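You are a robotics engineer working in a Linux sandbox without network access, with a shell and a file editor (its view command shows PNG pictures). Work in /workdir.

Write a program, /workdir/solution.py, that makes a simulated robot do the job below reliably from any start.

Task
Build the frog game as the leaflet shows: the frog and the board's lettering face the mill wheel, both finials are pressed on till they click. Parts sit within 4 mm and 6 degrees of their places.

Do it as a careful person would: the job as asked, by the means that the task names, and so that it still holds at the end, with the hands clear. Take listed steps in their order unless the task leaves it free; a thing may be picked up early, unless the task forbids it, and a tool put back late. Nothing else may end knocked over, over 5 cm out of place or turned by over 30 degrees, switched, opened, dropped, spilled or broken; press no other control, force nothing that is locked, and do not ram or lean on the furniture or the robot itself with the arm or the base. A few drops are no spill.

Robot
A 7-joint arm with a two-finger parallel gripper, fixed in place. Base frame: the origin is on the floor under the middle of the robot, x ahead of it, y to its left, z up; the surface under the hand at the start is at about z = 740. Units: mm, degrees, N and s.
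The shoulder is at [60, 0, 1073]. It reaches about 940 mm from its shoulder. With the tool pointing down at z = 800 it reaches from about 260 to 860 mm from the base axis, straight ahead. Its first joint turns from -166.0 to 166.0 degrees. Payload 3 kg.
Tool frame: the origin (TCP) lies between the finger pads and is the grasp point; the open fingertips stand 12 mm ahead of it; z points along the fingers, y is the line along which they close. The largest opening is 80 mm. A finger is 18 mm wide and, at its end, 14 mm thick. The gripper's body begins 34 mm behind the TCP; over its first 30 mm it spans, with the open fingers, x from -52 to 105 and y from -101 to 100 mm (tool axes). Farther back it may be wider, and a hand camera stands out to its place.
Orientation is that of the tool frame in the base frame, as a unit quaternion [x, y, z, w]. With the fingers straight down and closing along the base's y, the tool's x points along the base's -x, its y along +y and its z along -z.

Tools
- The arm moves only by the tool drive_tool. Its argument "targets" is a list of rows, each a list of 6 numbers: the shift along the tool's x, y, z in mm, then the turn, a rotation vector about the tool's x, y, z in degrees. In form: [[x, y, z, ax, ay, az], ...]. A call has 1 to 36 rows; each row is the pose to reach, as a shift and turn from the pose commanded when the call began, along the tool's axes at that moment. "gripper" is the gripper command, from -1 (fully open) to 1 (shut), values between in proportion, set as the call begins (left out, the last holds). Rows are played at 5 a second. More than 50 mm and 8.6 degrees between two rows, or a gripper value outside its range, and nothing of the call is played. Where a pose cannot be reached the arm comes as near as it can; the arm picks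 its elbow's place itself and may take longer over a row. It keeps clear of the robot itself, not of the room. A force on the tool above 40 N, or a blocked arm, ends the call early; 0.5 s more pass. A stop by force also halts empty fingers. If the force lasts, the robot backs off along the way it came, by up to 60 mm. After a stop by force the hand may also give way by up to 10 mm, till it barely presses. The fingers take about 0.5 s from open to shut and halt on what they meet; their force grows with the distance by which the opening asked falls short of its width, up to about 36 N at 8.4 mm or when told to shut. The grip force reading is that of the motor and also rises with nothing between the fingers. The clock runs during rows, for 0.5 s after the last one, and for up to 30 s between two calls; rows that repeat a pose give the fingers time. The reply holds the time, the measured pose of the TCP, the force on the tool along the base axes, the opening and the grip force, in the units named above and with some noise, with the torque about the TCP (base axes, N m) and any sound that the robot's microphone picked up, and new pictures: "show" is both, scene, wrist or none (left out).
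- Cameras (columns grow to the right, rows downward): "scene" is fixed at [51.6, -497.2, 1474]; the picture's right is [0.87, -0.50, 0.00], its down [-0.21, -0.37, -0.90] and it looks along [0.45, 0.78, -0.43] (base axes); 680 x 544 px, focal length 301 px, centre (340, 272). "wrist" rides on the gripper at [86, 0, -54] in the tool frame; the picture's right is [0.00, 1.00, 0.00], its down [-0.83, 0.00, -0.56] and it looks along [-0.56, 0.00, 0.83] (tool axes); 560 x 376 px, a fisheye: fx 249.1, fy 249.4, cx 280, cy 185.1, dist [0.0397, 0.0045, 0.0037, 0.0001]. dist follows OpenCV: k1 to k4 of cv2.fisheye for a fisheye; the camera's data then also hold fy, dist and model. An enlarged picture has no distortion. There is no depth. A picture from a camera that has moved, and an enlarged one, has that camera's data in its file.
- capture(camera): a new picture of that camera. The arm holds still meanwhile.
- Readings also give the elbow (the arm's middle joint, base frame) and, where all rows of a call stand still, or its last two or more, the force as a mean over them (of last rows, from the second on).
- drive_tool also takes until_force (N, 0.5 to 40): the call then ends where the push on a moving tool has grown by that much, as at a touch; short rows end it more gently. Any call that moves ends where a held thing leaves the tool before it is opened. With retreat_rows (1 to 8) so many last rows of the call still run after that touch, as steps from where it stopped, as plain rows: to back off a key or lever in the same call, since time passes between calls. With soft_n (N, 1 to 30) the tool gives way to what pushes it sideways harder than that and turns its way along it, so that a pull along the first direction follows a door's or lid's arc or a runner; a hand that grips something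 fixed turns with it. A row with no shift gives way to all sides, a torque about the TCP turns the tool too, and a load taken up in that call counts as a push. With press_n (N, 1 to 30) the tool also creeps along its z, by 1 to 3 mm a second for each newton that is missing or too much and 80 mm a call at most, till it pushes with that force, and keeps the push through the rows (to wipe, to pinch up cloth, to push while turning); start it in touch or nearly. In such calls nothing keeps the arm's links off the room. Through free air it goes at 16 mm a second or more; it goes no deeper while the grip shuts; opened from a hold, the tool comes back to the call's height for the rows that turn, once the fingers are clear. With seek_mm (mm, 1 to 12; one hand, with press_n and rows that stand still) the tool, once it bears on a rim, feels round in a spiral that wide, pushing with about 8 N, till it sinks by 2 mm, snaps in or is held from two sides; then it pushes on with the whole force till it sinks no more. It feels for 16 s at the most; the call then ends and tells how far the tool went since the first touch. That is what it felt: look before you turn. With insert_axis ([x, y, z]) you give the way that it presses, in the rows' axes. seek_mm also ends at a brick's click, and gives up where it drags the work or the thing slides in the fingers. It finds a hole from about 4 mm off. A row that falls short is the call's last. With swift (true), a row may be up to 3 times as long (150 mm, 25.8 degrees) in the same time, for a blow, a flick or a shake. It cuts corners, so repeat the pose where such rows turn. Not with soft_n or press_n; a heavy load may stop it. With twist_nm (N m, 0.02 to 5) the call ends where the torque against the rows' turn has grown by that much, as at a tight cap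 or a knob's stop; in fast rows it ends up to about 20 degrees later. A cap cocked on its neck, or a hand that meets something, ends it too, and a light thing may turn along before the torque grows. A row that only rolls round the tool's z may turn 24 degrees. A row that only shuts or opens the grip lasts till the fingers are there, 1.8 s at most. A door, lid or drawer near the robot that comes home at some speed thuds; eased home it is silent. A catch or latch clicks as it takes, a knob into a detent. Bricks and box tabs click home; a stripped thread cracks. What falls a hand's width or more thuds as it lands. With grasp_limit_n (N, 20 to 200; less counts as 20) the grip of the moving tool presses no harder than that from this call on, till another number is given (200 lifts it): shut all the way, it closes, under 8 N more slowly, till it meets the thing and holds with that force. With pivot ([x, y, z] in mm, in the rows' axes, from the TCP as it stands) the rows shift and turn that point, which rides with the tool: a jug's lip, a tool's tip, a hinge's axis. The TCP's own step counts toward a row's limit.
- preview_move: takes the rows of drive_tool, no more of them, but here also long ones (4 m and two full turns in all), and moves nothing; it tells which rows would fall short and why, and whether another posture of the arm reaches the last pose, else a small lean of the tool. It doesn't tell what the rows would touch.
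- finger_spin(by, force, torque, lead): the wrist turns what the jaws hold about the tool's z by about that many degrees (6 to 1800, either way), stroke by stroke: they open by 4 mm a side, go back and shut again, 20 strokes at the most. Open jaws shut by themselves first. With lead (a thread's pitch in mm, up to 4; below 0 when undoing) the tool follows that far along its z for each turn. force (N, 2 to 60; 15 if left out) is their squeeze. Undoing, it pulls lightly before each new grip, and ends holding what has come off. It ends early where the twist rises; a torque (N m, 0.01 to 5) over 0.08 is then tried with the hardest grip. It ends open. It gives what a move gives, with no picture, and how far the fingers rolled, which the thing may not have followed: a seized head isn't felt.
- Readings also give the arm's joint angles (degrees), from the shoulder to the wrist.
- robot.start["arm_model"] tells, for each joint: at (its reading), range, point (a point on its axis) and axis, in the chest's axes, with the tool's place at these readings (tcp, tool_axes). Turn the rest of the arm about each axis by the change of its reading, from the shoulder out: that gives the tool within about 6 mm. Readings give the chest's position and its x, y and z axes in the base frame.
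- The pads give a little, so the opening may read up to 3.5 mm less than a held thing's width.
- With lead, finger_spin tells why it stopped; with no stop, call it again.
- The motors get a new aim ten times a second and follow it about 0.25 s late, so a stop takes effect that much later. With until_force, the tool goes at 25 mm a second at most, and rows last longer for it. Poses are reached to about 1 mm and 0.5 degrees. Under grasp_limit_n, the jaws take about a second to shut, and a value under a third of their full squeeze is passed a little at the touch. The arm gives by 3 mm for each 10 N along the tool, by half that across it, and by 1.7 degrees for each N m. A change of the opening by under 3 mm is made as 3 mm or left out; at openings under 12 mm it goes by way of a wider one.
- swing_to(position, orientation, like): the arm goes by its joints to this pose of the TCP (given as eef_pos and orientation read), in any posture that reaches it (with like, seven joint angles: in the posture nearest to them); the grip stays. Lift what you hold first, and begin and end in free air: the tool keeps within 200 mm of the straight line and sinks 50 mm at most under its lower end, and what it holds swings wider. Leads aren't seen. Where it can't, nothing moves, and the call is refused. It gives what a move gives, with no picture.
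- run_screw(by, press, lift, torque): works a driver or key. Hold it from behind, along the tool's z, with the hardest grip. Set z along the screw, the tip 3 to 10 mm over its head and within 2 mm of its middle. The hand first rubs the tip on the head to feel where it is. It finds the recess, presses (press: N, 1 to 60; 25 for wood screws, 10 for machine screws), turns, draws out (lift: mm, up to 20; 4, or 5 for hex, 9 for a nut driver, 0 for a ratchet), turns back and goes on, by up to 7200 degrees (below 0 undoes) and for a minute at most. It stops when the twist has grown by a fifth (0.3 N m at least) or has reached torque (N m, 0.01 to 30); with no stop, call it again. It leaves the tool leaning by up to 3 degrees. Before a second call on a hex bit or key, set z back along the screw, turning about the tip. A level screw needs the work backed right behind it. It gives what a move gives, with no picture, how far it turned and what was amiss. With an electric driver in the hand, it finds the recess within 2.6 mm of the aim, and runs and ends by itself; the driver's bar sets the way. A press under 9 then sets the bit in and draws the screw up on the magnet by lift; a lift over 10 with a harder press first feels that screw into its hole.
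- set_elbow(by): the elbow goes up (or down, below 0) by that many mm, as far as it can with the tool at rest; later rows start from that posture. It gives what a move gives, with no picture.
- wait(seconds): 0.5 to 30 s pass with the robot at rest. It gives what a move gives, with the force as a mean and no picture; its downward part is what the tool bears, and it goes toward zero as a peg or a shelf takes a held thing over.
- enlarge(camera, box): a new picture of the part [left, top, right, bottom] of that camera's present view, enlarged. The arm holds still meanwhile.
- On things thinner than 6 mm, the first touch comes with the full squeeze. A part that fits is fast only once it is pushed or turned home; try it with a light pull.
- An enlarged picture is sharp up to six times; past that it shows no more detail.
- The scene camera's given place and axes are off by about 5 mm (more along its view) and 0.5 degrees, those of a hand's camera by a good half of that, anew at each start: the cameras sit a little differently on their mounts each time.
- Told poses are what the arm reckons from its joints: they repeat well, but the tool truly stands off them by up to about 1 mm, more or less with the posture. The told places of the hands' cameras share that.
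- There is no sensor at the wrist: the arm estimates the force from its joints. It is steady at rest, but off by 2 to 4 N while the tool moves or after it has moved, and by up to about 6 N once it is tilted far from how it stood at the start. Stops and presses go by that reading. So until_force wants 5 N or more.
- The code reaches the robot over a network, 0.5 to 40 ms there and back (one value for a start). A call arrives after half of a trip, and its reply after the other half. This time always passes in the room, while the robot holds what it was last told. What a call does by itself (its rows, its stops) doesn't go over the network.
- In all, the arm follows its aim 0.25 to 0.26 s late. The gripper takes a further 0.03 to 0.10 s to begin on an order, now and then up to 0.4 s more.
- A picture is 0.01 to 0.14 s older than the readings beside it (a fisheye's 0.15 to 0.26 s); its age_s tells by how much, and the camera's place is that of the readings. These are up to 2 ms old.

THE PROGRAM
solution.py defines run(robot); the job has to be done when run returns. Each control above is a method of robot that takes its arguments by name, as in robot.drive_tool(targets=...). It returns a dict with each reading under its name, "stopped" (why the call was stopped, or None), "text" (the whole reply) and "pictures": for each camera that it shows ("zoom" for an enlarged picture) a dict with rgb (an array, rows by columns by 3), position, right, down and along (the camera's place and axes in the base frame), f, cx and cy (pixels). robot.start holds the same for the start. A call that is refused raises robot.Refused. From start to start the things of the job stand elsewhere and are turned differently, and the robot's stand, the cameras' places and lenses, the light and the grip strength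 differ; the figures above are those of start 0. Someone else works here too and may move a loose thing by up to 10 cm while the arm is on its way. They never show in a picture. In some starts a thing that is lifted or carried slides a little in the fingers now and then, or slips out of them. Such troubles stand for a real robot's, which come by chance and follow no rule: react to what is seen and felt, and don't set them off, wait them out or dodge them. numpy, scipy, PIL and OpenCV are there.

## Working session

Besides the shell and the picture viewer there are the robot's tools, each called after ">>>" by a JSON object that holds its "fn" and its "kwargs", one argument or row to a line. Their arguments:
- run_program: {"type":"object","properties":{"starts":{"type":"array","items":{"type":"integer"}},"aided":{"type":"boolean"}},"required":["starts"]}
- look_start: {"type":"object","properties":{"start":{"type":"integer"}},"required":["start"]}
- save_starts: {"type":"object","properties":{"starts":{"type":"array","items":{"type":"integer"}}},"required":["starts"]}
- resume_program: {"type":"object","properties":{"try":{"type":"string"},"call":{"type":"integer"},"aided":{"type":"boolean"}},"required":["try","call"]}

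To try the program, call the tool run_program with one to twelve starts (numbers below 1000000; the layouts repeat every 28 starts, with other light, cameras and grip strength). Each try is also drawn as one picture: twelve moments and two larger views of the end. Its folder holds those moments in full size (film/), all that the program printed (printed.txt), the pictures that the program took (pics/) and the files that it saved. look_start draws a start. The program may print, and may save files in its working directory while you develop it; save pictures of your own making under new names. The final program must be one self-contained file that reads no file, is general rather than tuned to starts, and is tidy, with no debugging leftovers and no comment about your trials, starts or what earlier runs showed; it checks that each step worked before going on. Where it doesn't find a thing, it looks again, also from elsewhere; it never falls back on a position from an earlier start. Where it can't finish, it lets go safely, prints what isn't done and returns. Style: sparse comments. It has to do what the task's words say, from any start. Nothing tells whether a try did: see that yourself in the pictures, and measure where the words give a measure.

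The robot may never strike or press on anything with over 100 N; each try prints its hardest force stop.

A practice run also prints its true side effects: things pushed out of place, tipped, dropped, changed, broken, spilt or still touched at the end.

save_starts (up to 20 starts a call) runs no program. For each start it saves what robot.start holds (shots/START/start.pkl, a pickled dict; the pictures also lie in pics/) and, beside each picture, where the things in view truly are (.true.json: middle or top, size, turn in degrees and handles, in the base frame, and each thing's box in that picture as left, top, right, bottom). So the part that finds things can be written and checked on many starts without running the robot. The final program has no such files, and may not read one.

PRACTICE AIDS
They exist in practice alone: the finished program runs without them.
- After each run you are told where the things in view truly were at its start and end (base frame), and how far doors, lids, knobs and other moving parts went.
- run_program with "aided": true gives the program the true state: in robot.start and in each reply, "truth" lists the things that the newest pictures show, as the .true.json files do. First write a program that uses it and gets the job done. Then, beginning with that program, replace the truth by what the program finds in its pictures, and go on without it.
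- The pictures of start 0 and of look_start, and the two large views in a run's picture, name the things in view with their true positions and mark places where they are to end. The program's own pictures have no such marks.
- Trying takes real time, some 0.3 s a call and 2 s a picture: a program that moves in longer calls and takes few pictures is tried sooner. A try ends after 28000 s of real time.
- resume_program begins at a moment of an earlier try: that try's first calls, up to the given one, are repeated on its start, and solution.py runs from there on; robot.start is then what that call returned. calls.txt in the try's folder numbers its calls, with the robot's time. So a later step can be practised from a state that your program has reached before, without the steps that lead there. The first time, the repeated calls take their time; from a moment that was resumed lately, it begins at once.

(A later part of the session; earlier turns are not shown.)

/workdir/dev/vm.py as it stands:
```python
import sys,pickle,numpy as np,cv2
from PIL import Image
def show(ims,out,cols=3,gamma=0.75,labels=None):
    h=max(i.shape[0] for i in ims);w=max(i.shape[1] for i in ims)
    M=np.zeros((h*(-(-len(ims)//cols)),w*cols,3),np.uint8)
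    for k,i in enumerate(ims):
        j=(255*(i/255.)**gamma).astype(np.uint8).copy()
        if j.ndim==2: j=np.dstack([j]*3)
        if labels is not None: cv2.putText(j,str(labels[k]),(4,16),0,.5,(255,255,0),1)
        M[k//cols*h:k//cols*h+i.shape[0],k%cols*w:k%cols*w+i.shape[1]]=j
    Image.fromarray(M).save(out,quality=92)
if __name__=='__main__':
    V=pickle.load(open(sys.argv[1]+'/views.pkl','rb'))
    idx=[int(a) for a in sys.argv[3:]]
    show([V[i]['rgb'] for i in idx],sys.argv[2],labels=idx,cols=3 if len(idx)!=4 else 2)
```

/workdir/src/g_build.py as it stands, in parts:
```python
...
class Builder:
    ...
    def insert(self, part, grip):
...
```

```bash
cd /workdir; cut -c1-200 runs/009_start26/log.txt | sed -n '1,135p'
```

```text
BUILD
SURVEY
FIND game table
  #2 1s wait 0 {'seconds': 0.5} [437.9, 208.7, 1079.3] F [0.0, 0.0, 0.1] g 79.9 
  FIT1 search game table q=0.78 n=945 [689.6   1.9 790.7] yaw -80.6 d  tr [5.44 0.14 0.31]
  #4 6s swing 0 {} [701.1, -61.4, 1075.8] F [-0.6, 0.1, 1.5] g 79.9 
  #5 7s wait 0 {'seconds': 0.5} [701.1, -61.3, 1076.0] F [-0.4, 0.0, 1.2] g 79.9 
  #7 9s swing 0 {} [627.4, 2.0, 1044.3] F [-0.8, -1.3, 1.2] g 79.9 
  #8 10s wait 0 {'seconds': 0.5} [627.5, 2.0, 1044.3] F [-0.8, -1.3, 1.2] g 79.9 
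  #10 18s swing 0 {} [700.5, 64.7, 1076.4] F [-1.5, 0.3, 1.3] g 79.9 
  #11 19s wait 0 {'seconds': 0.5} [700.5, 64.7, 1076.4] F [-1.4, 0.3, 1.3] g 79.9 
  #13 22s swing 0 {} [539.6, 1.0, 1095.5] F [-0.2, -0.3, 1.9] g 79.9 
  #14 23s wait 0 {'seconds': 0.5} [539.7, 1.1, 1095.4] F [-0.2, -0.3, 1.9] g 79.9 
  #16 26s swing 0 {} [719.8, 1.7, 1052.5] F [-1.6, 0.5, 0.1] g 79.9 
  #17 27s wait 0 {'seconds': 0.5} [719.6, 1.7, 1052.5] F [-1.8, 0.5, 0.1] g 79.9 
  FIT2 calibrate game table q=0.91 n=1072 [696.4  -1.5 788. ] yaw -80.6 d [ 6.83 -3.41 -2.61 -0.29 -0.35 -0.07] tr [-1.38  3.52  2.98]
  FIT3 calibrate game table q=0.90 n=1026 [699.1   3.3 790.1] yaw -80.6 d [ 9.58  1.48 -0.5   0.03 -0.39 -0.03] tr [-4.14 -1.35  0.87]
  FIT4 calibrate game table q=0.87 n=1068 [694.4   6.6 788.1] yaw -80.6 d [ 4.84  4.79 -2.54  0.32 -0.16 -0.07] tr [ 0.61 -4.65  2.89]
  FIT5 calibrate game table q=0.94 n=1140 [691.1   1.3 787.2] yaw -80.7 d [ 1.48 -0.54 -3.54 -0.19  0.3  -0.11] tr [3.94 0.67 3.84]
  FIT6 calibrate game table q=0.93 n=1024 [690.1   1.6 789.7] yaw -80.6 d [ 0.5  -0.27 -0.99 -0.06  0.22 -0.04] tr [4.93 0.4  1.3 ]
CAL [ 0.6   2.7  -0.25 -0.34  0.02  0.18] [694.69   2.38 739.71] 0.9709177149150904
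FIND board rack
  FIT7 search stand q=0.91 n=506 [761.4 268.5 802.9] yaw -92.2 d  tr 
FIND post holder
  FIT8 search stand q=0.48 n=771 [ 732.3 -273.2  805.5] yaw 76.0 d  tr 
  FIT9 search stand q=0.76 n=808 [ 793.5 -297.8  805.4] yaw -104.1 d  tr 
FIND leaflet
  FIT10 search leaflet q=0.94 n=77 [1011.1 -116.4  871.9] yaw -94.5 d  tr [0.89 0.4  1.05]
FIND frog
  FIT11 search frog q=0.68 n=265 [ 578.4 -218.9  777.4] yaw -19.5 d  tr [ 0.61  0.93 -0.38]
FIND mill wheel
  FIT12 search mill wheel q=0.69 n=162 [ 673.6 -382.6  754.2] yaw -92.0 d  tr [ 0.41  0.56 -0.21]
FIND finial
  FIT13 search finial q=0.83 n=114 [ 608.8 -324.4  753.9] yaw -169.8 d  tr [0.17 0.43 0.09]
FIND finial
  FIT14 search finial q=0.86 n=143 [ 667.7 -264.5  754. ] yaw -112.1 d  tr [0.28 0.51 0.03]
PLAN frog
  -> (array([-0., -0., 45.]), array([-0.,  0., -1.]), array([-0., -1., -0.]), array([ 0., -0., -1.])) 0.1s
PICK frog
  #24 37s swing 0 {} [578.4, -218.5, 912.3] F [1.0, -1.1, 1.5] g 79.9 
  #25 38s wait 0 {'seconds': 0.5} [578.6, -218.3, 912.0] F [0.1, -1.0, 1.4] g 79.9 
  ok game table 0.84 756 [0.6  0.05]
  ok stand 0.00 0 [0. 0.]
  ok stand 0.75 729 [0.69 0.11]
  ok frog 0.70 240 [0.3  0.03]
  ok mill wheel 0.87 82 [0.33 1.46]
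  ok finial 0.90 133 [0.39 1.08]
  ok finial 0.90 132 [0.22 1.  ]
  #27 41s drive 6 {'gripper': -0.34} [578.2, -219.3, 840.0] F [0.3, -0.4, 1.1] g 54.1 
  #28 42s wait 0 {'seconds': 0.5} [578.1, -219.3, 840.1] F [0.1, -0.3, 1.1] g 54.1 
  FIT15 measure frog q=0.81 n=234 [ 577.8 -218.3  777.4] yaw -19.5 d [-0.55  0.62  0.   -0.02 -0.    0.07] tr [ 1.16  0.31 -0.39]
  #30 43s drive 5 {'until_force': 9} [577.6, -218.3, 819.9] F [-0.7, 0.2, 2.2] g 54.1 
  #31 45s drive 6 {'until_force': 9} [577.9, -217.9, 791.4] F [-1.1, 0.8, 3.2] g 54.1 
  #32 46s drive 1 {'until_force': 9} [577.7, -217.7, 788.3] F [-0.5, -0.6, 3.5] g 54.1 
  #33 46s drive 1 {'until_force': 9} [578.3, -218.2, 784.8] F [0.8, 0.5, 1.7] g 54.1 
  settled [ 0.39 -0.1  -0.31] [ 0.05 -0.1  -0.34] goal [ 577.91 -218.1   785.11] q [-23.  31.   0. 123.  -0.  26. -94.]
  #34 47s drive 2 {'gripper': 1.0} [578.4, -218.3, 784.9] F [0.1, 1.2, 2.2] g 39.6 
  #35 49s drive 5 {} [577.8, -219.1, 808.3] F [-0.6, -0.2, -5.7] g 39.6 
  #36 50s wait 0 {'seconds': 0.5} [577.8, -219.1, 808.1] F [-0.7, -0.2, -5.7] g 39.6 
  FIT16 measure_held frog q=0.71 n=210 [ 577.3 -219.   800.9] yaw -19.5 d [-0.11 -0.01 -0.28  0.15 -0.07  0.04] tr [0.7  0.   0.13]
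INSERT frog
PLAN frog
  -> (array([ 0.52, -0.14, 44.5 ]), array([-0.,  0., -1.]), array([ 0.01, -1.  , -0.  ]), array([ 0.,  0., -1.])) 0.0s
  #38 52s drive 6 {} [577.9, -217.8, 945.4] F [-1.1, -0.8, -4.2] g 39.6 
  #39 54s swing 0 {} [733.6, 8.9, 943.9] F [-0.4, -0.9, -3.8] g 39.6 
  #40 55s wait 0 {'seconds': 0.5} [733.2, 8.4, 944.4] F [0.2, -0.4, -3.8] g 39.6 
  ok game table 0.84 806 [0.69 0.03]
  ok stand 0.88 363 [0.27 0.13]
  ok stand 0.85 685 [0.32 0.06]
  FIT17 refresh mill wheel q=0.09 n=64 [ 672.6 -381.8  754.2] yaw -89.9 d [-1.02  0.71 -0.   -0.   -0.    2.12] tr [ 1.4  -0.19 -0.21]
  FIT18 search mill wheel q=0.02 n=103 [ 837.2 -199.   754.4] yaw -83.5 d  tr [-163.23 -183.02   -0.35]
  ok finial 0.00 29 [0. 0.]
  ok finial 0.85 144 [0.14 0.2 ]
  #43 58s drive 6 {} [733.5, 8.1, 878.6] F [-0.3, -1.3, -3.0] g 39.6 
  #44 59s wait 0 {'seconds': 0.5} [733.6, 8.2, 878.0] F [-0.5, -0.8, -2.9] g 39.6 
  FIT19 measure_table game table q=0.94 n=663 [694.3   2.4 790.9] yaw -80.7 d [-0.29 -0.05  0.17  0.    0.    0.04] tr [ 0.65 -0.36  0.11]
  FIT20 measure_held frog q=0.77 n=212 [732.9   8.4 871. ] yaw -80.7 d [ 0.61 -0.16 -0.26  0.11  0.06 -0.17] tr [ 1.15 -0.41 -0.03]
  #48 60s drive 2 {'until_force': 9} [733.7, 8.0, 870.5] F [0.6, 0.3, -2.2] g 39.6 
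  #49 61s drive 1 {'until_force': 9} [733.5, 8.9, 867.1] F [0.4, 0.6, -2.5] g 39.6 
  #50 62s drive 1 {'until_force': 9} [733.0, 7.8, 864.6] F [-1.2, 0.8, -3.0] g 39.6 
  #51 62s drive 1 {'until_force': 9} [733.6, 8.6, 863.0] F [-0.8, 0.6, -3.6] g 39.6 
  settled [0.1  0.18 8.83] [-0.01 -0.34 -0.17] goal [733.5    8.42 854.17] q [ 1. 36.  0. 99.  0. 45. -9.]
  #52 65s drive 11 {'until_force': 7} [733.5, 8.3, 854.8] F [-1.0, 0.3, -0.5] g 39.6 stopped in row 11: the force on the tool changed by as much as was asked; the commanded pose now lies on the row's 
  #53 66s drive 2 {'gripper': -0.24} [733.6, 8.3, 854.9] F [-1.2, 0.5, 1.4] g 49.5 
  #54 68s drive 4 {} [733.5, 8.4, 910.4] F [-0.1, 1.0, -1.3] g 49.5 
INSPECT frog
  #55 69s wait 0 {'seconds': 0.5} [733.5, 8.4, 910.0] F [-0.1, 1.0, -1.2] g 49.5 
  FIT21 inspect frog q=0.80 n=218 [733.1   8.6 847.7] yaw -80.8 d [ 0.3  -0.01  0.51 -0.05  0.05 -0.04] tr [ 0.93  0.35 -0.71]
PLAN mill wheel
  -> (array([ 0. ,  0. , 16.5]), array([ 0.  ,  0.19, -0.98]), array([-1.,  0., -0.]), array([ 0.19,  0.03, -0.98])) 0.3s
PICK mill wheel
  #57 70s drive 2 {} [733.1, 8.4, 922.1] F [-0.7, 0.4, -0.2] g 49.5 
  #58 72s swing 0 {} [673.7, -382.7, 931.7] F [-0.8, 1.1, 1.8] g 49.5 
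  #59 74s wait 0 {'seconds': 0.5} [673.8, -382.8, 931.9] F [-0.8, 1.0, 1.9] g 49.5 
  ok game table 0.00 0 [0. 0.]
  ok stand 0.00 0 [0. 0.]
  ok stand 0.79 437 [1.46 0.05]
  ok mill wheel 0.71 139 [1.71 0.26]
  ok finial 0.72 125 [1.36 0.25]
  ok finial 0.95 53 [0.95 0.51]
  #61 76s drive 9 {'gripper': -0.05} [673.4, -382.4, 825.2] F [0.1, 0.6, 2.5] g 41.6 
  #62 77s wait 0 {'seconds': 0.5} [673.5, -382.1, 825.4] F [0.1, 0.7, 2.6] g 41.6 
  FIT22 measure mill wheel q=0.80 n=145 [ 672.6 -381.6  754.2] yaw -92.4 d [-0.96  0.99 -0.01  0.01  0.01 -0.32] tr [ 1.38 -0.42 -0.2 ]
  #64 78s drive 4 {'until_force': 9} [673.5, -381.8, 805.6] F [-1.6, 0.0, 2.7] g 41.6 
  #65 80s drive 6 {'until_force': 9} [672.1, -382.0, 776.5] F [-0.6, -0.2, 2.3] g 41.6 
  #66 81s drive 1 {'until_force': 9} [673.0, -381.4, 774.1] F [-0.2, -0.3, 1.5] g 41.6 
  #67 82s drive 1 {'until_force': 9} [672.4, -380.8, 770.4] F [-0.5, -0.1, 2.0] g 41.6 
  settled [-0.22  0.79 -0.3 ] [0.13 0.04 0.07] goal [ 672.62 -381.59  770.7 ] q [-33.  51.   0.  90.  10.  30.  51.]
  #68 83s drive 2 {'gripper': 1.0} [672.6, -381.1, 770.8] F [0.1, 0.1, 2.0] g 27.1 
  #69 84s drive 5 {} [672.4, -380.8, 794.8] F [-0.8, -0.4, -1.4] g 27.1 
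  #70 85s wait 0 {'seconds': 0.5} [672.3, -380.9, 794.5] F [-1.0, -0.6, -1.3] g 27.1 
  FIT23 measure_held mill wheel q=0.64 n=135 [ 672.3 -381.3  777.8] yaw -92.2 d [ 0.16 -0.1   0.09 -0.08 -0.1  -0.22] tr [0.72 0.26 0.21]
INSERT mill wheel
PLAN mill wheel
  -> (array([-0.32,  0.03, 16.71]), array([-0.  ,  0.19, -0.98]), array([-1.,  0.,  0.]), array([ 0.19,  0.03, -0.98])) 0.0s
  #72 87s drive 6 {} [672.1, -381.3, 940.9] F [-0.6, -1.6, 0.1] g 27.1 
  #73 90s swing 0 {} [641.6, -6.9, 940.3] F [-0.5, 0.4, 1.3] g 27.1 
  #74 90s wait 0 {'seconds': 0.5} [641.7, -6.9, 940.3] F [-0.5, 0.5, 1.3] g 27.1 
  ok game table 0.89 482 [0.55 0.09]
  ok stand 0.00 0 [0. 0.]
  ok stand 0.59 260 [0.47 0.13]
  ok finial 0.00 0 [0. 0.]
  ok finial 0.00 0 [0. 0.]
  #76 93s drive 6 {} [640.1, -5.0, 879.5] F [-0.7, -1.3, 1.9] g 27.1 
  #77 94s wait 0 {'seconds': 0.5} [640.1, -5.1, 879.4] F [-0.9, -1.2, 2.0] g 27.1 
  FIT24 measure_table game table q=0.89 n=740 [694.5   2.6 791. ] yaw -80.8 d [ 0.13  0.28  0.14 -0.04 -0.01 -0.05] tr [ 0.53 -0.63 -0.03]
  FIT25 measure_held mill wheel q=0.74 n=125 [640.3  -5.1 862.9] yaw -81.1 d [ 0.29  0.27 -0.19  0.12 -0.01  0.27] tr [0.7  0.11 0.07]
  #81 95s drive 2 {'until_force': 9} [640.8, -6.4, 869.8] F [-1.3, 0.6, 1.3] g 27.1 
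  #82 96s drive 1 {'until_force': 9} [641.8, -5.6, 867.4] F [-0.9, -0.1, 1.0] g 27.1 
  #83 97s drive 1 {'until_force': 9} [640.9, -6.1, 865.2] F [-0.1, -0.2, 0.9] g 27.1 
  #84 98s drive 1 {'until_force': 9} [640.7, -5.8, 862.7] F [-1.3, 0.0, 2.2] g 27.1 
  settled [-0.21  0.15 14.25] [ 0.04  0.03 -0.15] goal [640.91  -5.95 848.45] q [ -1.  21.   0. 128.   5.  20.  75.]
  #85 101s drive 15 {'until_force': 7} [641.2, -5.9, 849.4] F [-0.4, -0.6, 2.9] g 27.1 stopped in row 15: the force on the tool changed by as much as was asked; the commanded pose now lies on the row'
  #86 102s drive 2 {'gripper': 0.05} [640.9, -5.7, 849.3] F [-1.6, -1.8, 2.4] g 38.0 
  #87 104s drive 4 {} [640.5, -5.4, 903.4] F [-1.4, -0.3, 0.8] g 38.0 
```

View /workdir/runs/009_start26/film.png

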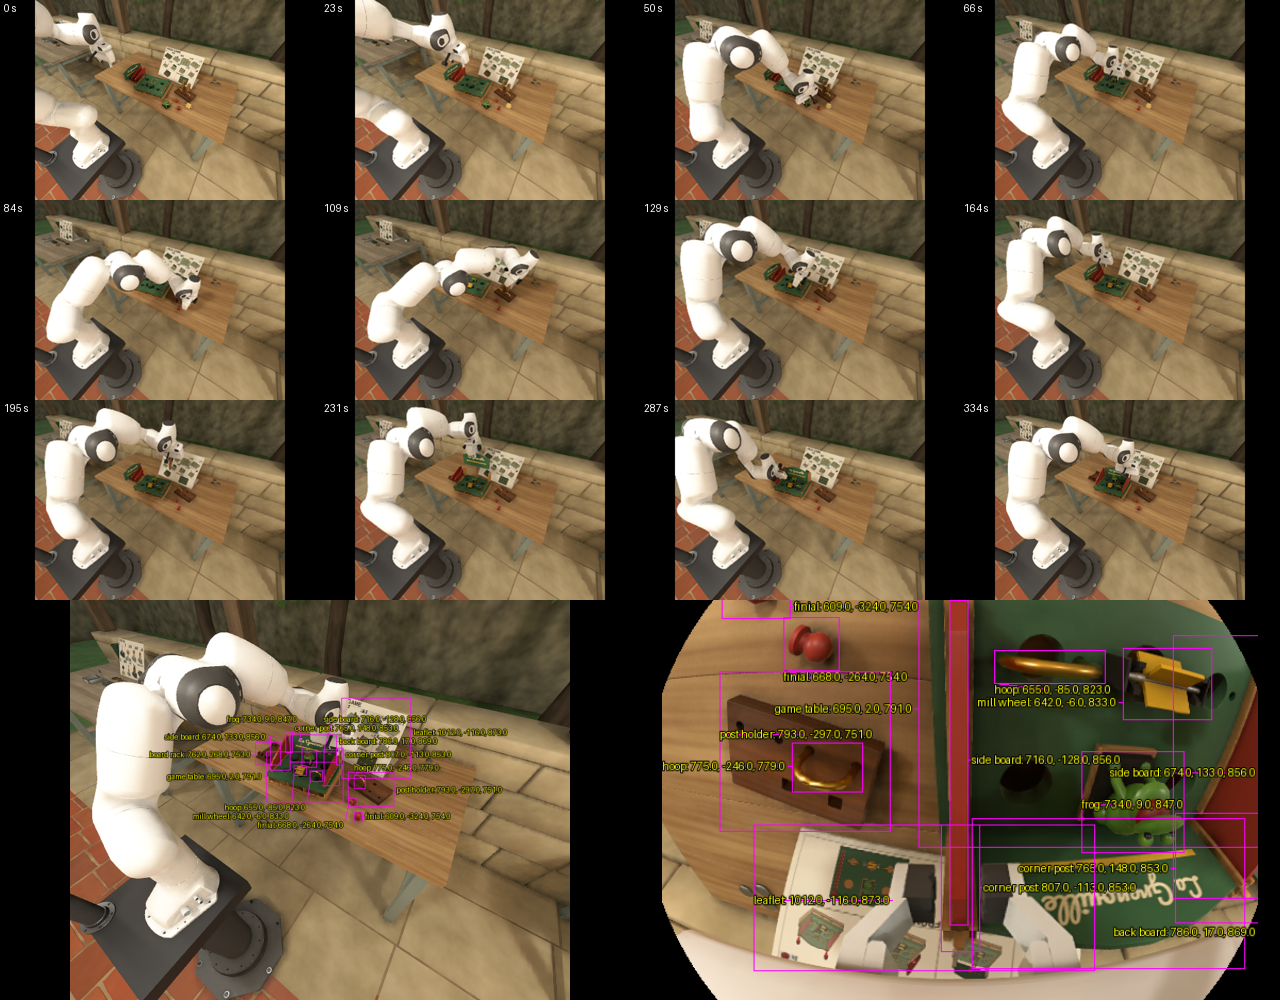

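```bash
cd /workdir && cat > lg.sh <<'E'
#!/bin/bash
# brief log
grep -v "^  ok\|wait 0\|^PLAN" $1/log.txt | grep "^[A-Z]\|FIT\|settled\|stopped\|until_force': [1-8]\|sound\|REFUSED\|->" | sed 's/the force on the tool changed.*pose now lies/../; s/array//g; s/  */ /g; s/ goal \[.*\] q/ q/' | cut -c1-${2:-170}
E
chmod +x lg.sh; ./lg.sh runs/009_start26 | sed -n '52,200p'
```

```text
INSPECT mill wheel
 FIT26 inspect mill wheel q=0.54 n=126 [642.8 -6.2 831.9] yaw -80.8 d [ 1.62 -0.2 -0.18 -1.2 2.23 -0.03] tr [-0.75 0.16 1.14]
 -> None 0.1s
PRINT hoop: no grip
 -> None 0.1s
PRINT hoop: no grip
 -> None 0.1s
PRINT hoop: no grip
 -> (([ 0. , 0. , 62.5]), ([-0.34, -0. , -0.94]), ([-0.94, -0. , 0.34]), ([-0.05, 0.34, -0.94])) 0.1s
PICK hoop
 FIT27 measure stand q=0.85 n=808 [ 792.9 -296.7 805.4] yaw -104.1 d [-0.61 1.04 -0.03 -0.02 -0.05 0.02] tr 
 FIT28 measure hoop q=0.81 n=108 [ 752.8 -333. 779.2] yaw -104.2 d [-0.08 0.05 0. -0. -0. -0.09] tr [ 0.22 -0.98 -0.17]
 settled [ 0.36 -0.28 0.53] [0.51 0.2 0.12] q [-30. 67. -0. 50. 21. 70. 66.]
 FIT29 measure_held hoop q=0.81 n=93 [ 752.4 -332.6 802.8] yaw -104.1 d [-0.03 -0.36 -0.08 -0.09 -0.18 -0.06] tr [ 0.55 -0.41 0.16]
INSERT hoop
 -> (([ 0.13, 0.78, 62.75]), ([-0.35, -0.01, -0.94]), ([-0.94, 0. , 0.35]), ([-0.07, 0.34, -0.94])) 0.0s
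 FIT30 measure_table game table q=0.89 n=642 [694.4 2.8 790.9] yaw -80.8 d [-0.08 0.18 -0.13 -0. -0.01 0.01] tr [ 0.61 -0.82 0.1 ]
 FIT31 measure_held hoop q=0.72 n=95 [654.1 -84.9 861.5] yaw -80.5 d [-0.02 0.06 0.01 0.05 0.04 -0.08] tr [ 0.89 -0.07 0.47]
 settled [-0.46 0.13 18.88] [0.01 0.01 0.17] q [-14. 28. 2. 109. 22. 53. 54.]
 #119 137s drive 18 {'until_force': 7} [654.8, -85.0, 854.6] F [0.9, 0.2, 1.0] g 7.6 
INSPECT hoop
 FIT32 inspect hoop q=0.83 n=107 [654.3 -84.2 826.3] yaw -80.6 d [ 0.44 0.55 -0.91 0.24 -0.21 0.22] tr [ 0.69 -0.78 -3.34]
 -> (([-0., 0., 97.]), ([ 0. , 0.17, -0.98]), ([-0. , -0.98, -0.17]), ([-0.03, 0.17, -0.99])) 0.2s
PICK corner post
 FIT33 measure stand q=0.82 n=992 [ 792.5 -297.2 805.5] yaw -104.0 d [-0.34 -0.44 0.11 -0.03 -0.01 0.1 ] tr 
 FIT34 measure corner post q=0.89 n=189 [ 830. -249.8 808.6] yaw -104.0 d [-0.06 0.05 0.01 -0.01 0.01 -0.01] tr [ 0.98 -0.22 -0.57]
 settled [0.32 0.46 0.43] [-0.22 -0.07 0.09] q [-19. 60. 2. 61. -1. 49. -4.]
 FIT35 measure_held corner post q=0.85 n=169 [ 829.7 -249.2 832.2] yaw -103.9 d [-0.1 -0.19 -0.27 -0.06 -0.82 0.03] tr [ 1.28 0.17 -0.24]
INSERT corner post
 -> (([-0.03, 1.14, 97.55]), ([-0. , 0.16, -0.99]), ([-0. , -0.99, -0.16]), ([ 0.16, 0.03, -0.99])) 0.0s
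 FIT36 measure_table game table q=0.96 n=430 [694.1 2. 790.9] yaw -80.8 d [-0.28 -0.85 0.04 0.01 0. 0.02] tr [0.89 0.04 0.07]
 FIT37 measure_held corner post q=0.91 n=166 [762.3 148.2 890.4] yaw -80.9 d [-0.01 0.59 -0.41 -0.04 0.33 0.12] tr [ 0.72 -0.22 -0.38]
 settled [ 0.16 -0.78 17.98] [-0.08 0.07 0.21] q [11. 36. 0. 94. -1. 41. 3.]
 #153 172s drive 18 {'until_force': 7} [764.7, 146.9, 888.8] F [-0.5, -1.3, 2.4] g 22.1 
INSPECT corner post
 FIT38 inspect corner post q=0.94 n=190 [763.4 147. 856.3] yaw -80.5 d [-0.28 -0.16 -0.09 0.09 -0.49 0.29] tr [ 1.57 -0.05 -3.29]
 -> (([-0., 0., 97.]), ([ 0. , 0.34, -0.94]), ([-0. , -0.94, -0.34]), ([ 0.34, 0.05, -0.94])) 0.1s
PICK corner post
 FIT39 measure stand q=0.85 n=656 [ 792.4 -297. 805.5] yaw -103.9 d [-0.15 0.14 -0.04 -0. -0.01 0.04] tr 
 FIT40 measure corner post q=0.93 n=186 [ 815.5 -307.8 808.5] yaw -103.7 d [ 0.05 0.05 0.01 -0.01 0. 0.23] tr [ 0.5 -0.16 -0.54]
 settled [-0.55 -0.19 0.06] [-0.01 0.03 -0.07] q [-23. 56. 0. 72. 5. 32. -13.]
 FIT41 measure_held corner post q=0.91 n=154 [ 815.5 -307.8 831.8] yaw -103.7 d [ 0.13 -0.18 -0.17 -0.02 -0.78 -0.01] tr [ 0.45 -0.22 0.24]
INSERT corner post
 -> (([ 0.13, -0.31, 96.95]), ([ 0. , 0.33, -0.94]), ([ 0. , -0.94, -0.33]), ([ 0.33, 0.05, -0.94])) 0.0s
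 FIT42 measure_table game table q=0.91 n=359 [693.4 2.4 791.1] yaw -80.7 d [-0.71 0.41 0.13 0. 0. 0.01] tr [ 1.59 -0.37 -0.06]
 FIT43 measure_held corner post q=0.85 n=155 [ 805.8 -112.8 891.1] yaw -80.9 d [ 0.2 0.41 -0.14 0.05 -0.13 0.02] tr [ 1.17 -0.24 -0.12]
 settled [-0.24 -0.25 18.71] [-0.08 -0.06 0.18] q [-11. 39. 2. 92. 10. 31. -26.]
 #187 207s drive 18 {'until_force': 7} [805.8, -113.5, 889.2] F [-0.9, -0.4, 3.0] g 22.1 
INSPECT corner post
 FIT44 inspect corner post q=0.93 n=172 [ 805.6 -113.6 855.7] yaw -80.3 d [ 0.08 -0.44 -1.14 -0.05 0.12 0.49] tr [ 1.44 0.58 -2.67]
 -> (([ -0., -0., 103.]), ([ 0.14, 0. , -0.99]), ([-0.99, -0. , -0.14]), ([ 0.02, -0.14, -0.99])) 0.1s
PICK back board
 FIT45 measure stand q=0.81 n=960 [762.1 267.7 803.3] yaw -92.3 d [ 0.69 -0.81 0.45 -0.16 -0.01 -0.12] tr 
 FIT46 measure back board q=0.97 n=172 [764.3 319.8 807.2] yaw -2.2 d [ 0.13 0.15 -0. 0. -0.01 0.09] tr [-0.33 0.22 -0.16]
 settled [-0.22 0.1 0.24] [ 0.03 -0.13 0. ] q [27. 52. -2. 74. -3. 47. 30.]
 FIT47 measure_held back board q=0.94 n=102 [764.8 320.1 830.9] yaw -2.2 d [-0.08 0.49 -0.15 0.12 -0.11 0.03] tr [ 0.21 -0.08 0.08]
INSERT back board
 -> (([ -0.09, -0.09, 103.98]), ([ 0.14, 0. , -0.99]), ([-0.99, -0. , -0.14]), ([ 0.03, -0.14, -0.99])) 0.0s
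 FIT48 measure_table game table q=0.75 n=621 [694.2 2.6 790.6] yaw -80.8 d [ 0.81 0.21 -0.42 0. -0.01 -0.09] tr [ 0.79 -0.58 0.36]
 FIT49 measure_held back board q=0.93 n=102 [783.2 17.8 984.2] yaw -80.6 d [ 0.08 -0.5 0.21 -0.13 0.47 -0.43] tr [ 0.78 0.2 -0.2 ]
 settled [-0.26 0.33 99.16] [ 0.11 -0.16 -0.35] q [ 5. 34. -2. 78. -8. 67. 88.]
 #221 244s drive 35 {'until_force': 7} [785.8, 17.7, 914.1] F [-1.8, -0.3, 6.1] g 7.9 
INSPECT back board
 FIT50 inspect back board q=0.98 n=164 [784.9 17.4 869.7] yaw -81.1 d [-0.11 0.03 1. 0.3 0.21 -0.3 ] tr [ 1.08 0.64 -0.75]
 -> (([ 0., -25., 50.]), ([-0. , 0.41, -0.91]), ([-0. , 0.91, 0.41]), ([ 0.4 , 0.06, -0.91])) 0.2s
PICK side board
 FIT51 measure stand q=0.81 n=749 [761.5 267.9 790. ] yaw -92.3 d [-0.59 0.3 -0.28 -0.11 -0.08 -0.01] tr 
 FIT52 measure side board q=0.98 n=166 [759.5 215.9 794.3] yaw -92.3 d [ 0.09 -0.08 0. 0. -0. 0. ] tr [ 0.46 0.09 -0.27]
 settled [ 0.54 0.27 -1.43] [-0.18 -0.08 -0.05] q [ 23. 45. -7. 103. -22. 11. -138.]
 FIT53 measure_held side board q=0.88 n=130 [760. 216.4 817.8] yaw -92.2 d [ 0. -0.94 -0.1 -0.17 0.37 -0.19] tr [ 0.04 -0.38 -0.77]
INSERT side board
 -> (([ 0.55, -24.74, 49.47]), ([ 0. , 0.4 , -0.92]), ([0. , 0.92, 0.4 ]), ([ 0.4 , 0.06, -0.92])) 0.0s
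 FIT54 measure_table game table q=0.83 n=576 [694.8 2.5 790.9] yaw -80.8 d [ 0.61 -0.1 0.3 -0.01 -0.01 0.03] tr [ 0.18 -0.48 0.06]
 FIT55 measure_held side board q=0.97 n=131 [673.2 133.1 970.8] yaw -80.6 d [ 0.01 0.36 -0.08 0.06 -0.21 0.11] tr [-0.16 -0.12 -0.83]
 settled [ 0.4 -0. 99.16] [-0.25 -0.01 -0.15] q [ 8. 11. 4. 132. -9. 14. -170.]
 #256 287s drive 35 {'until_force': 7} [649.2, 129.0, 859.7] F [-2.6, -1.3, 6.0] g 7.9 
INSPECT side board
 FIT56 inspect side board q=0.91 n=166 [673.3 133.4 856.6] yaw -80.8 d [-0.29 0.35 0.78 0.04 -0.33 -0.02] tr [ 0.71 -0.4 -0.56]
 -> (([-0., 15., 65.]), ([-0., 0., -1.]), ([-0., -1., -0.]), ([ 0., -0., -1.])) 0.1s
PICK side board
 FIT57 measure stand q=0.96 n=543 [761.7 267.6 789.5] yaw -92.3 d [ 0.13 -0.3 -0.52 0.07 0.04 -0.01] tr 
 FIT58 measure side board q=0.98 n=192 [761.3 267.7 793.5] yaw -92.3 d [-0.37 0.04 0.01 0. -0. 0.02] tr [0.7 0.32 0.48]
 settled [ 0.12 -0.44 0.67] [ 0.26 -0.3 0.13] q [21. 58. -1. 66. 0. 56. 23.]
 FIT59 measure_held side board q=0.97 n=133 [761.2 267.7 817.7] yaw -92.3 d [ 0.09 0.08 -0.07 0.02 0.51 -0.01] tr [ 0.79 -0.66 0.35]
INSERT side board
 -> (([ 0.31, 15.42, 64.9 ]), ([ 0. , 0.01, -1. ]), ([-0. , -1. , -0.01]), ([ 0.02, -0. , -1. ])) 0.0s
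 FIT60 measure_table game table q=0.79 n=531 [693.9 2.2 791. ] yaw -80.9 d [-0.89 -0.31 0.04 0.01 -0. -0.06] tr [ 1.07 -0.18 0.02]
 FIT61 measure_held side board q=0.96 n=133 [ 715.8 -128.8 970.8] yaw -80.9 d [ 0.05 0.04 -0.04 0.04 0.3 -0.06] tr [ 1.23 -0.25 0.17]
 settled [-0.25 -0.34 99.59] [-0.17 0.03 0.01] q [-10. 28. -1. 94. 1. 57. -20.]
 #290 330s drive 34 {'until_force': 7} [730.7, -126.1, 874.6] F [-1.1, 1.8, 4.9] g 7.9 
INSPECT side board
 FIT62 inspect side board q=0.88 n=188 [ 715.7 -128.3 856.4] yaw -80.9 d [ 0.84 -0.06 0.23 -0.3 -0.04 -0.06] tr [ 0.32 0.34 -0.36]
 -> None 0.1s
PRINT finial: no grip
 -> None 0.1s
PRINT finial: no grip
 -> None 0.1s
PRINT finial: no grip
 -> None 0.1s
PRINT finial: no grip
 -> None 0.1s
PRINT finial: no grip
 -> None 0.1s
PRINT finial: no grip
PRINT end 334s real 310s cpu 20s
```

```bash
cd /workdir && cat > fv.sh <<'E'
#!/bin/bash
d=$1; shift; fs=""; for i in "$@"; do fs="$fs $d/f$(printf %03d $i).jpg"; done
python3 - $fs <<'P'
import sys,cv2
sys.path.insert(0,'/workdir/dev')
from vm import show
f=sys.argv[1:]
show([cv2.imread(x)[...,::-1] for x in f],'/workdir/v/a.jpg',min(3,len(f)) if len(f)!=4 else 2,labels=[x[-7:-4] for x in f])
P
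E
chmod +x fv.sh; ./fv.sh runs/009_start26 26 32 37 38 46 49
```

```text
(no output)
```

View /workdir/v/a.jpg

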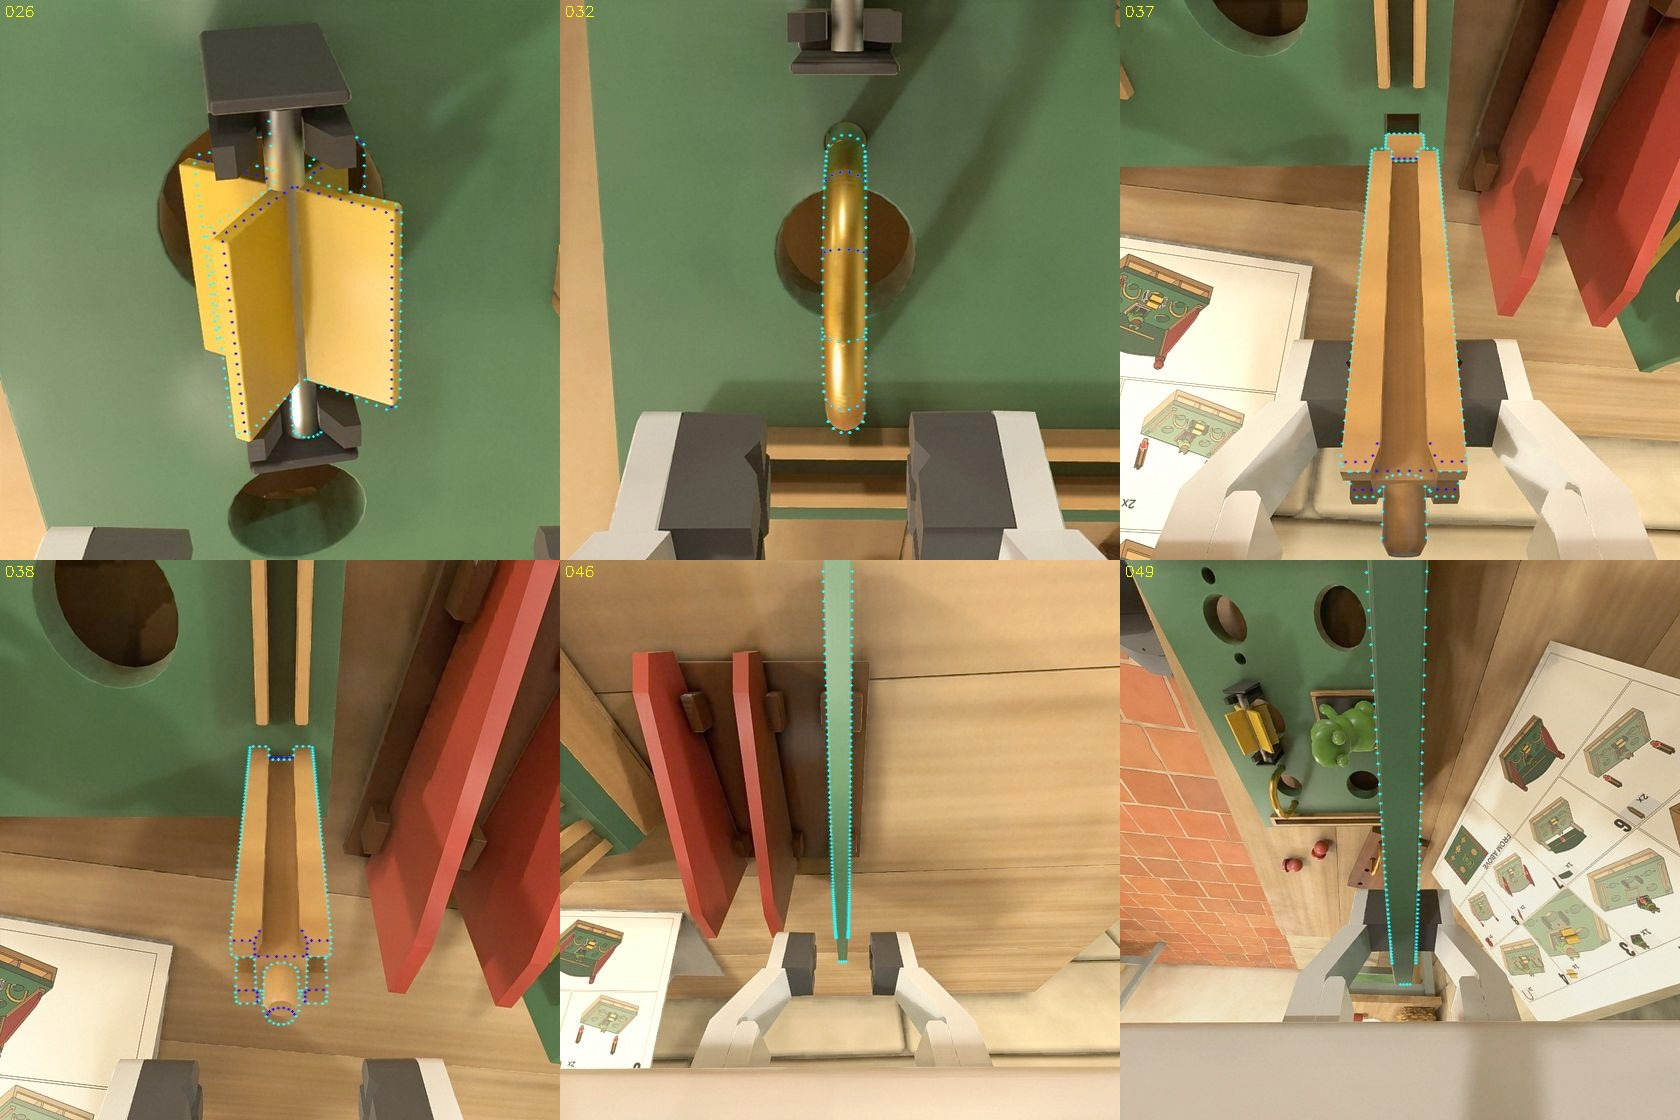

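```bash
cd /workdir && python3 dev/vm.py runs/005_start7 v/a.jpg 0 4 8 5 9 10; grep -n "post" dev/m_parts.py | head -20
```

```text
24:def post(p):
37:sc=[(post(pp),TH@shift(x,25,6)) for x in(-55,5)]+[(hoop(ph),TH@shift(x,-30,6)) for x in(-45,45)]
40:sc=[(post(pp),TH@shift(x,25,6)) for x in(-55,5)]+[(hoop(ph),TH@shift(x,-30,6)) for x in(-45,45)]
41:p,Ts=shapefit(post,pp,list(pp),[[sc[k][1],V[0:11],[1,1,.1,.1,.1,1],H+sc[:k]+sc[k+1:]] for k in(0,1)],(1.5,1,.6,.6));ims+=[overlay(V[i],[(post(p),Ts[0])],H) for i in(1,5)]
```

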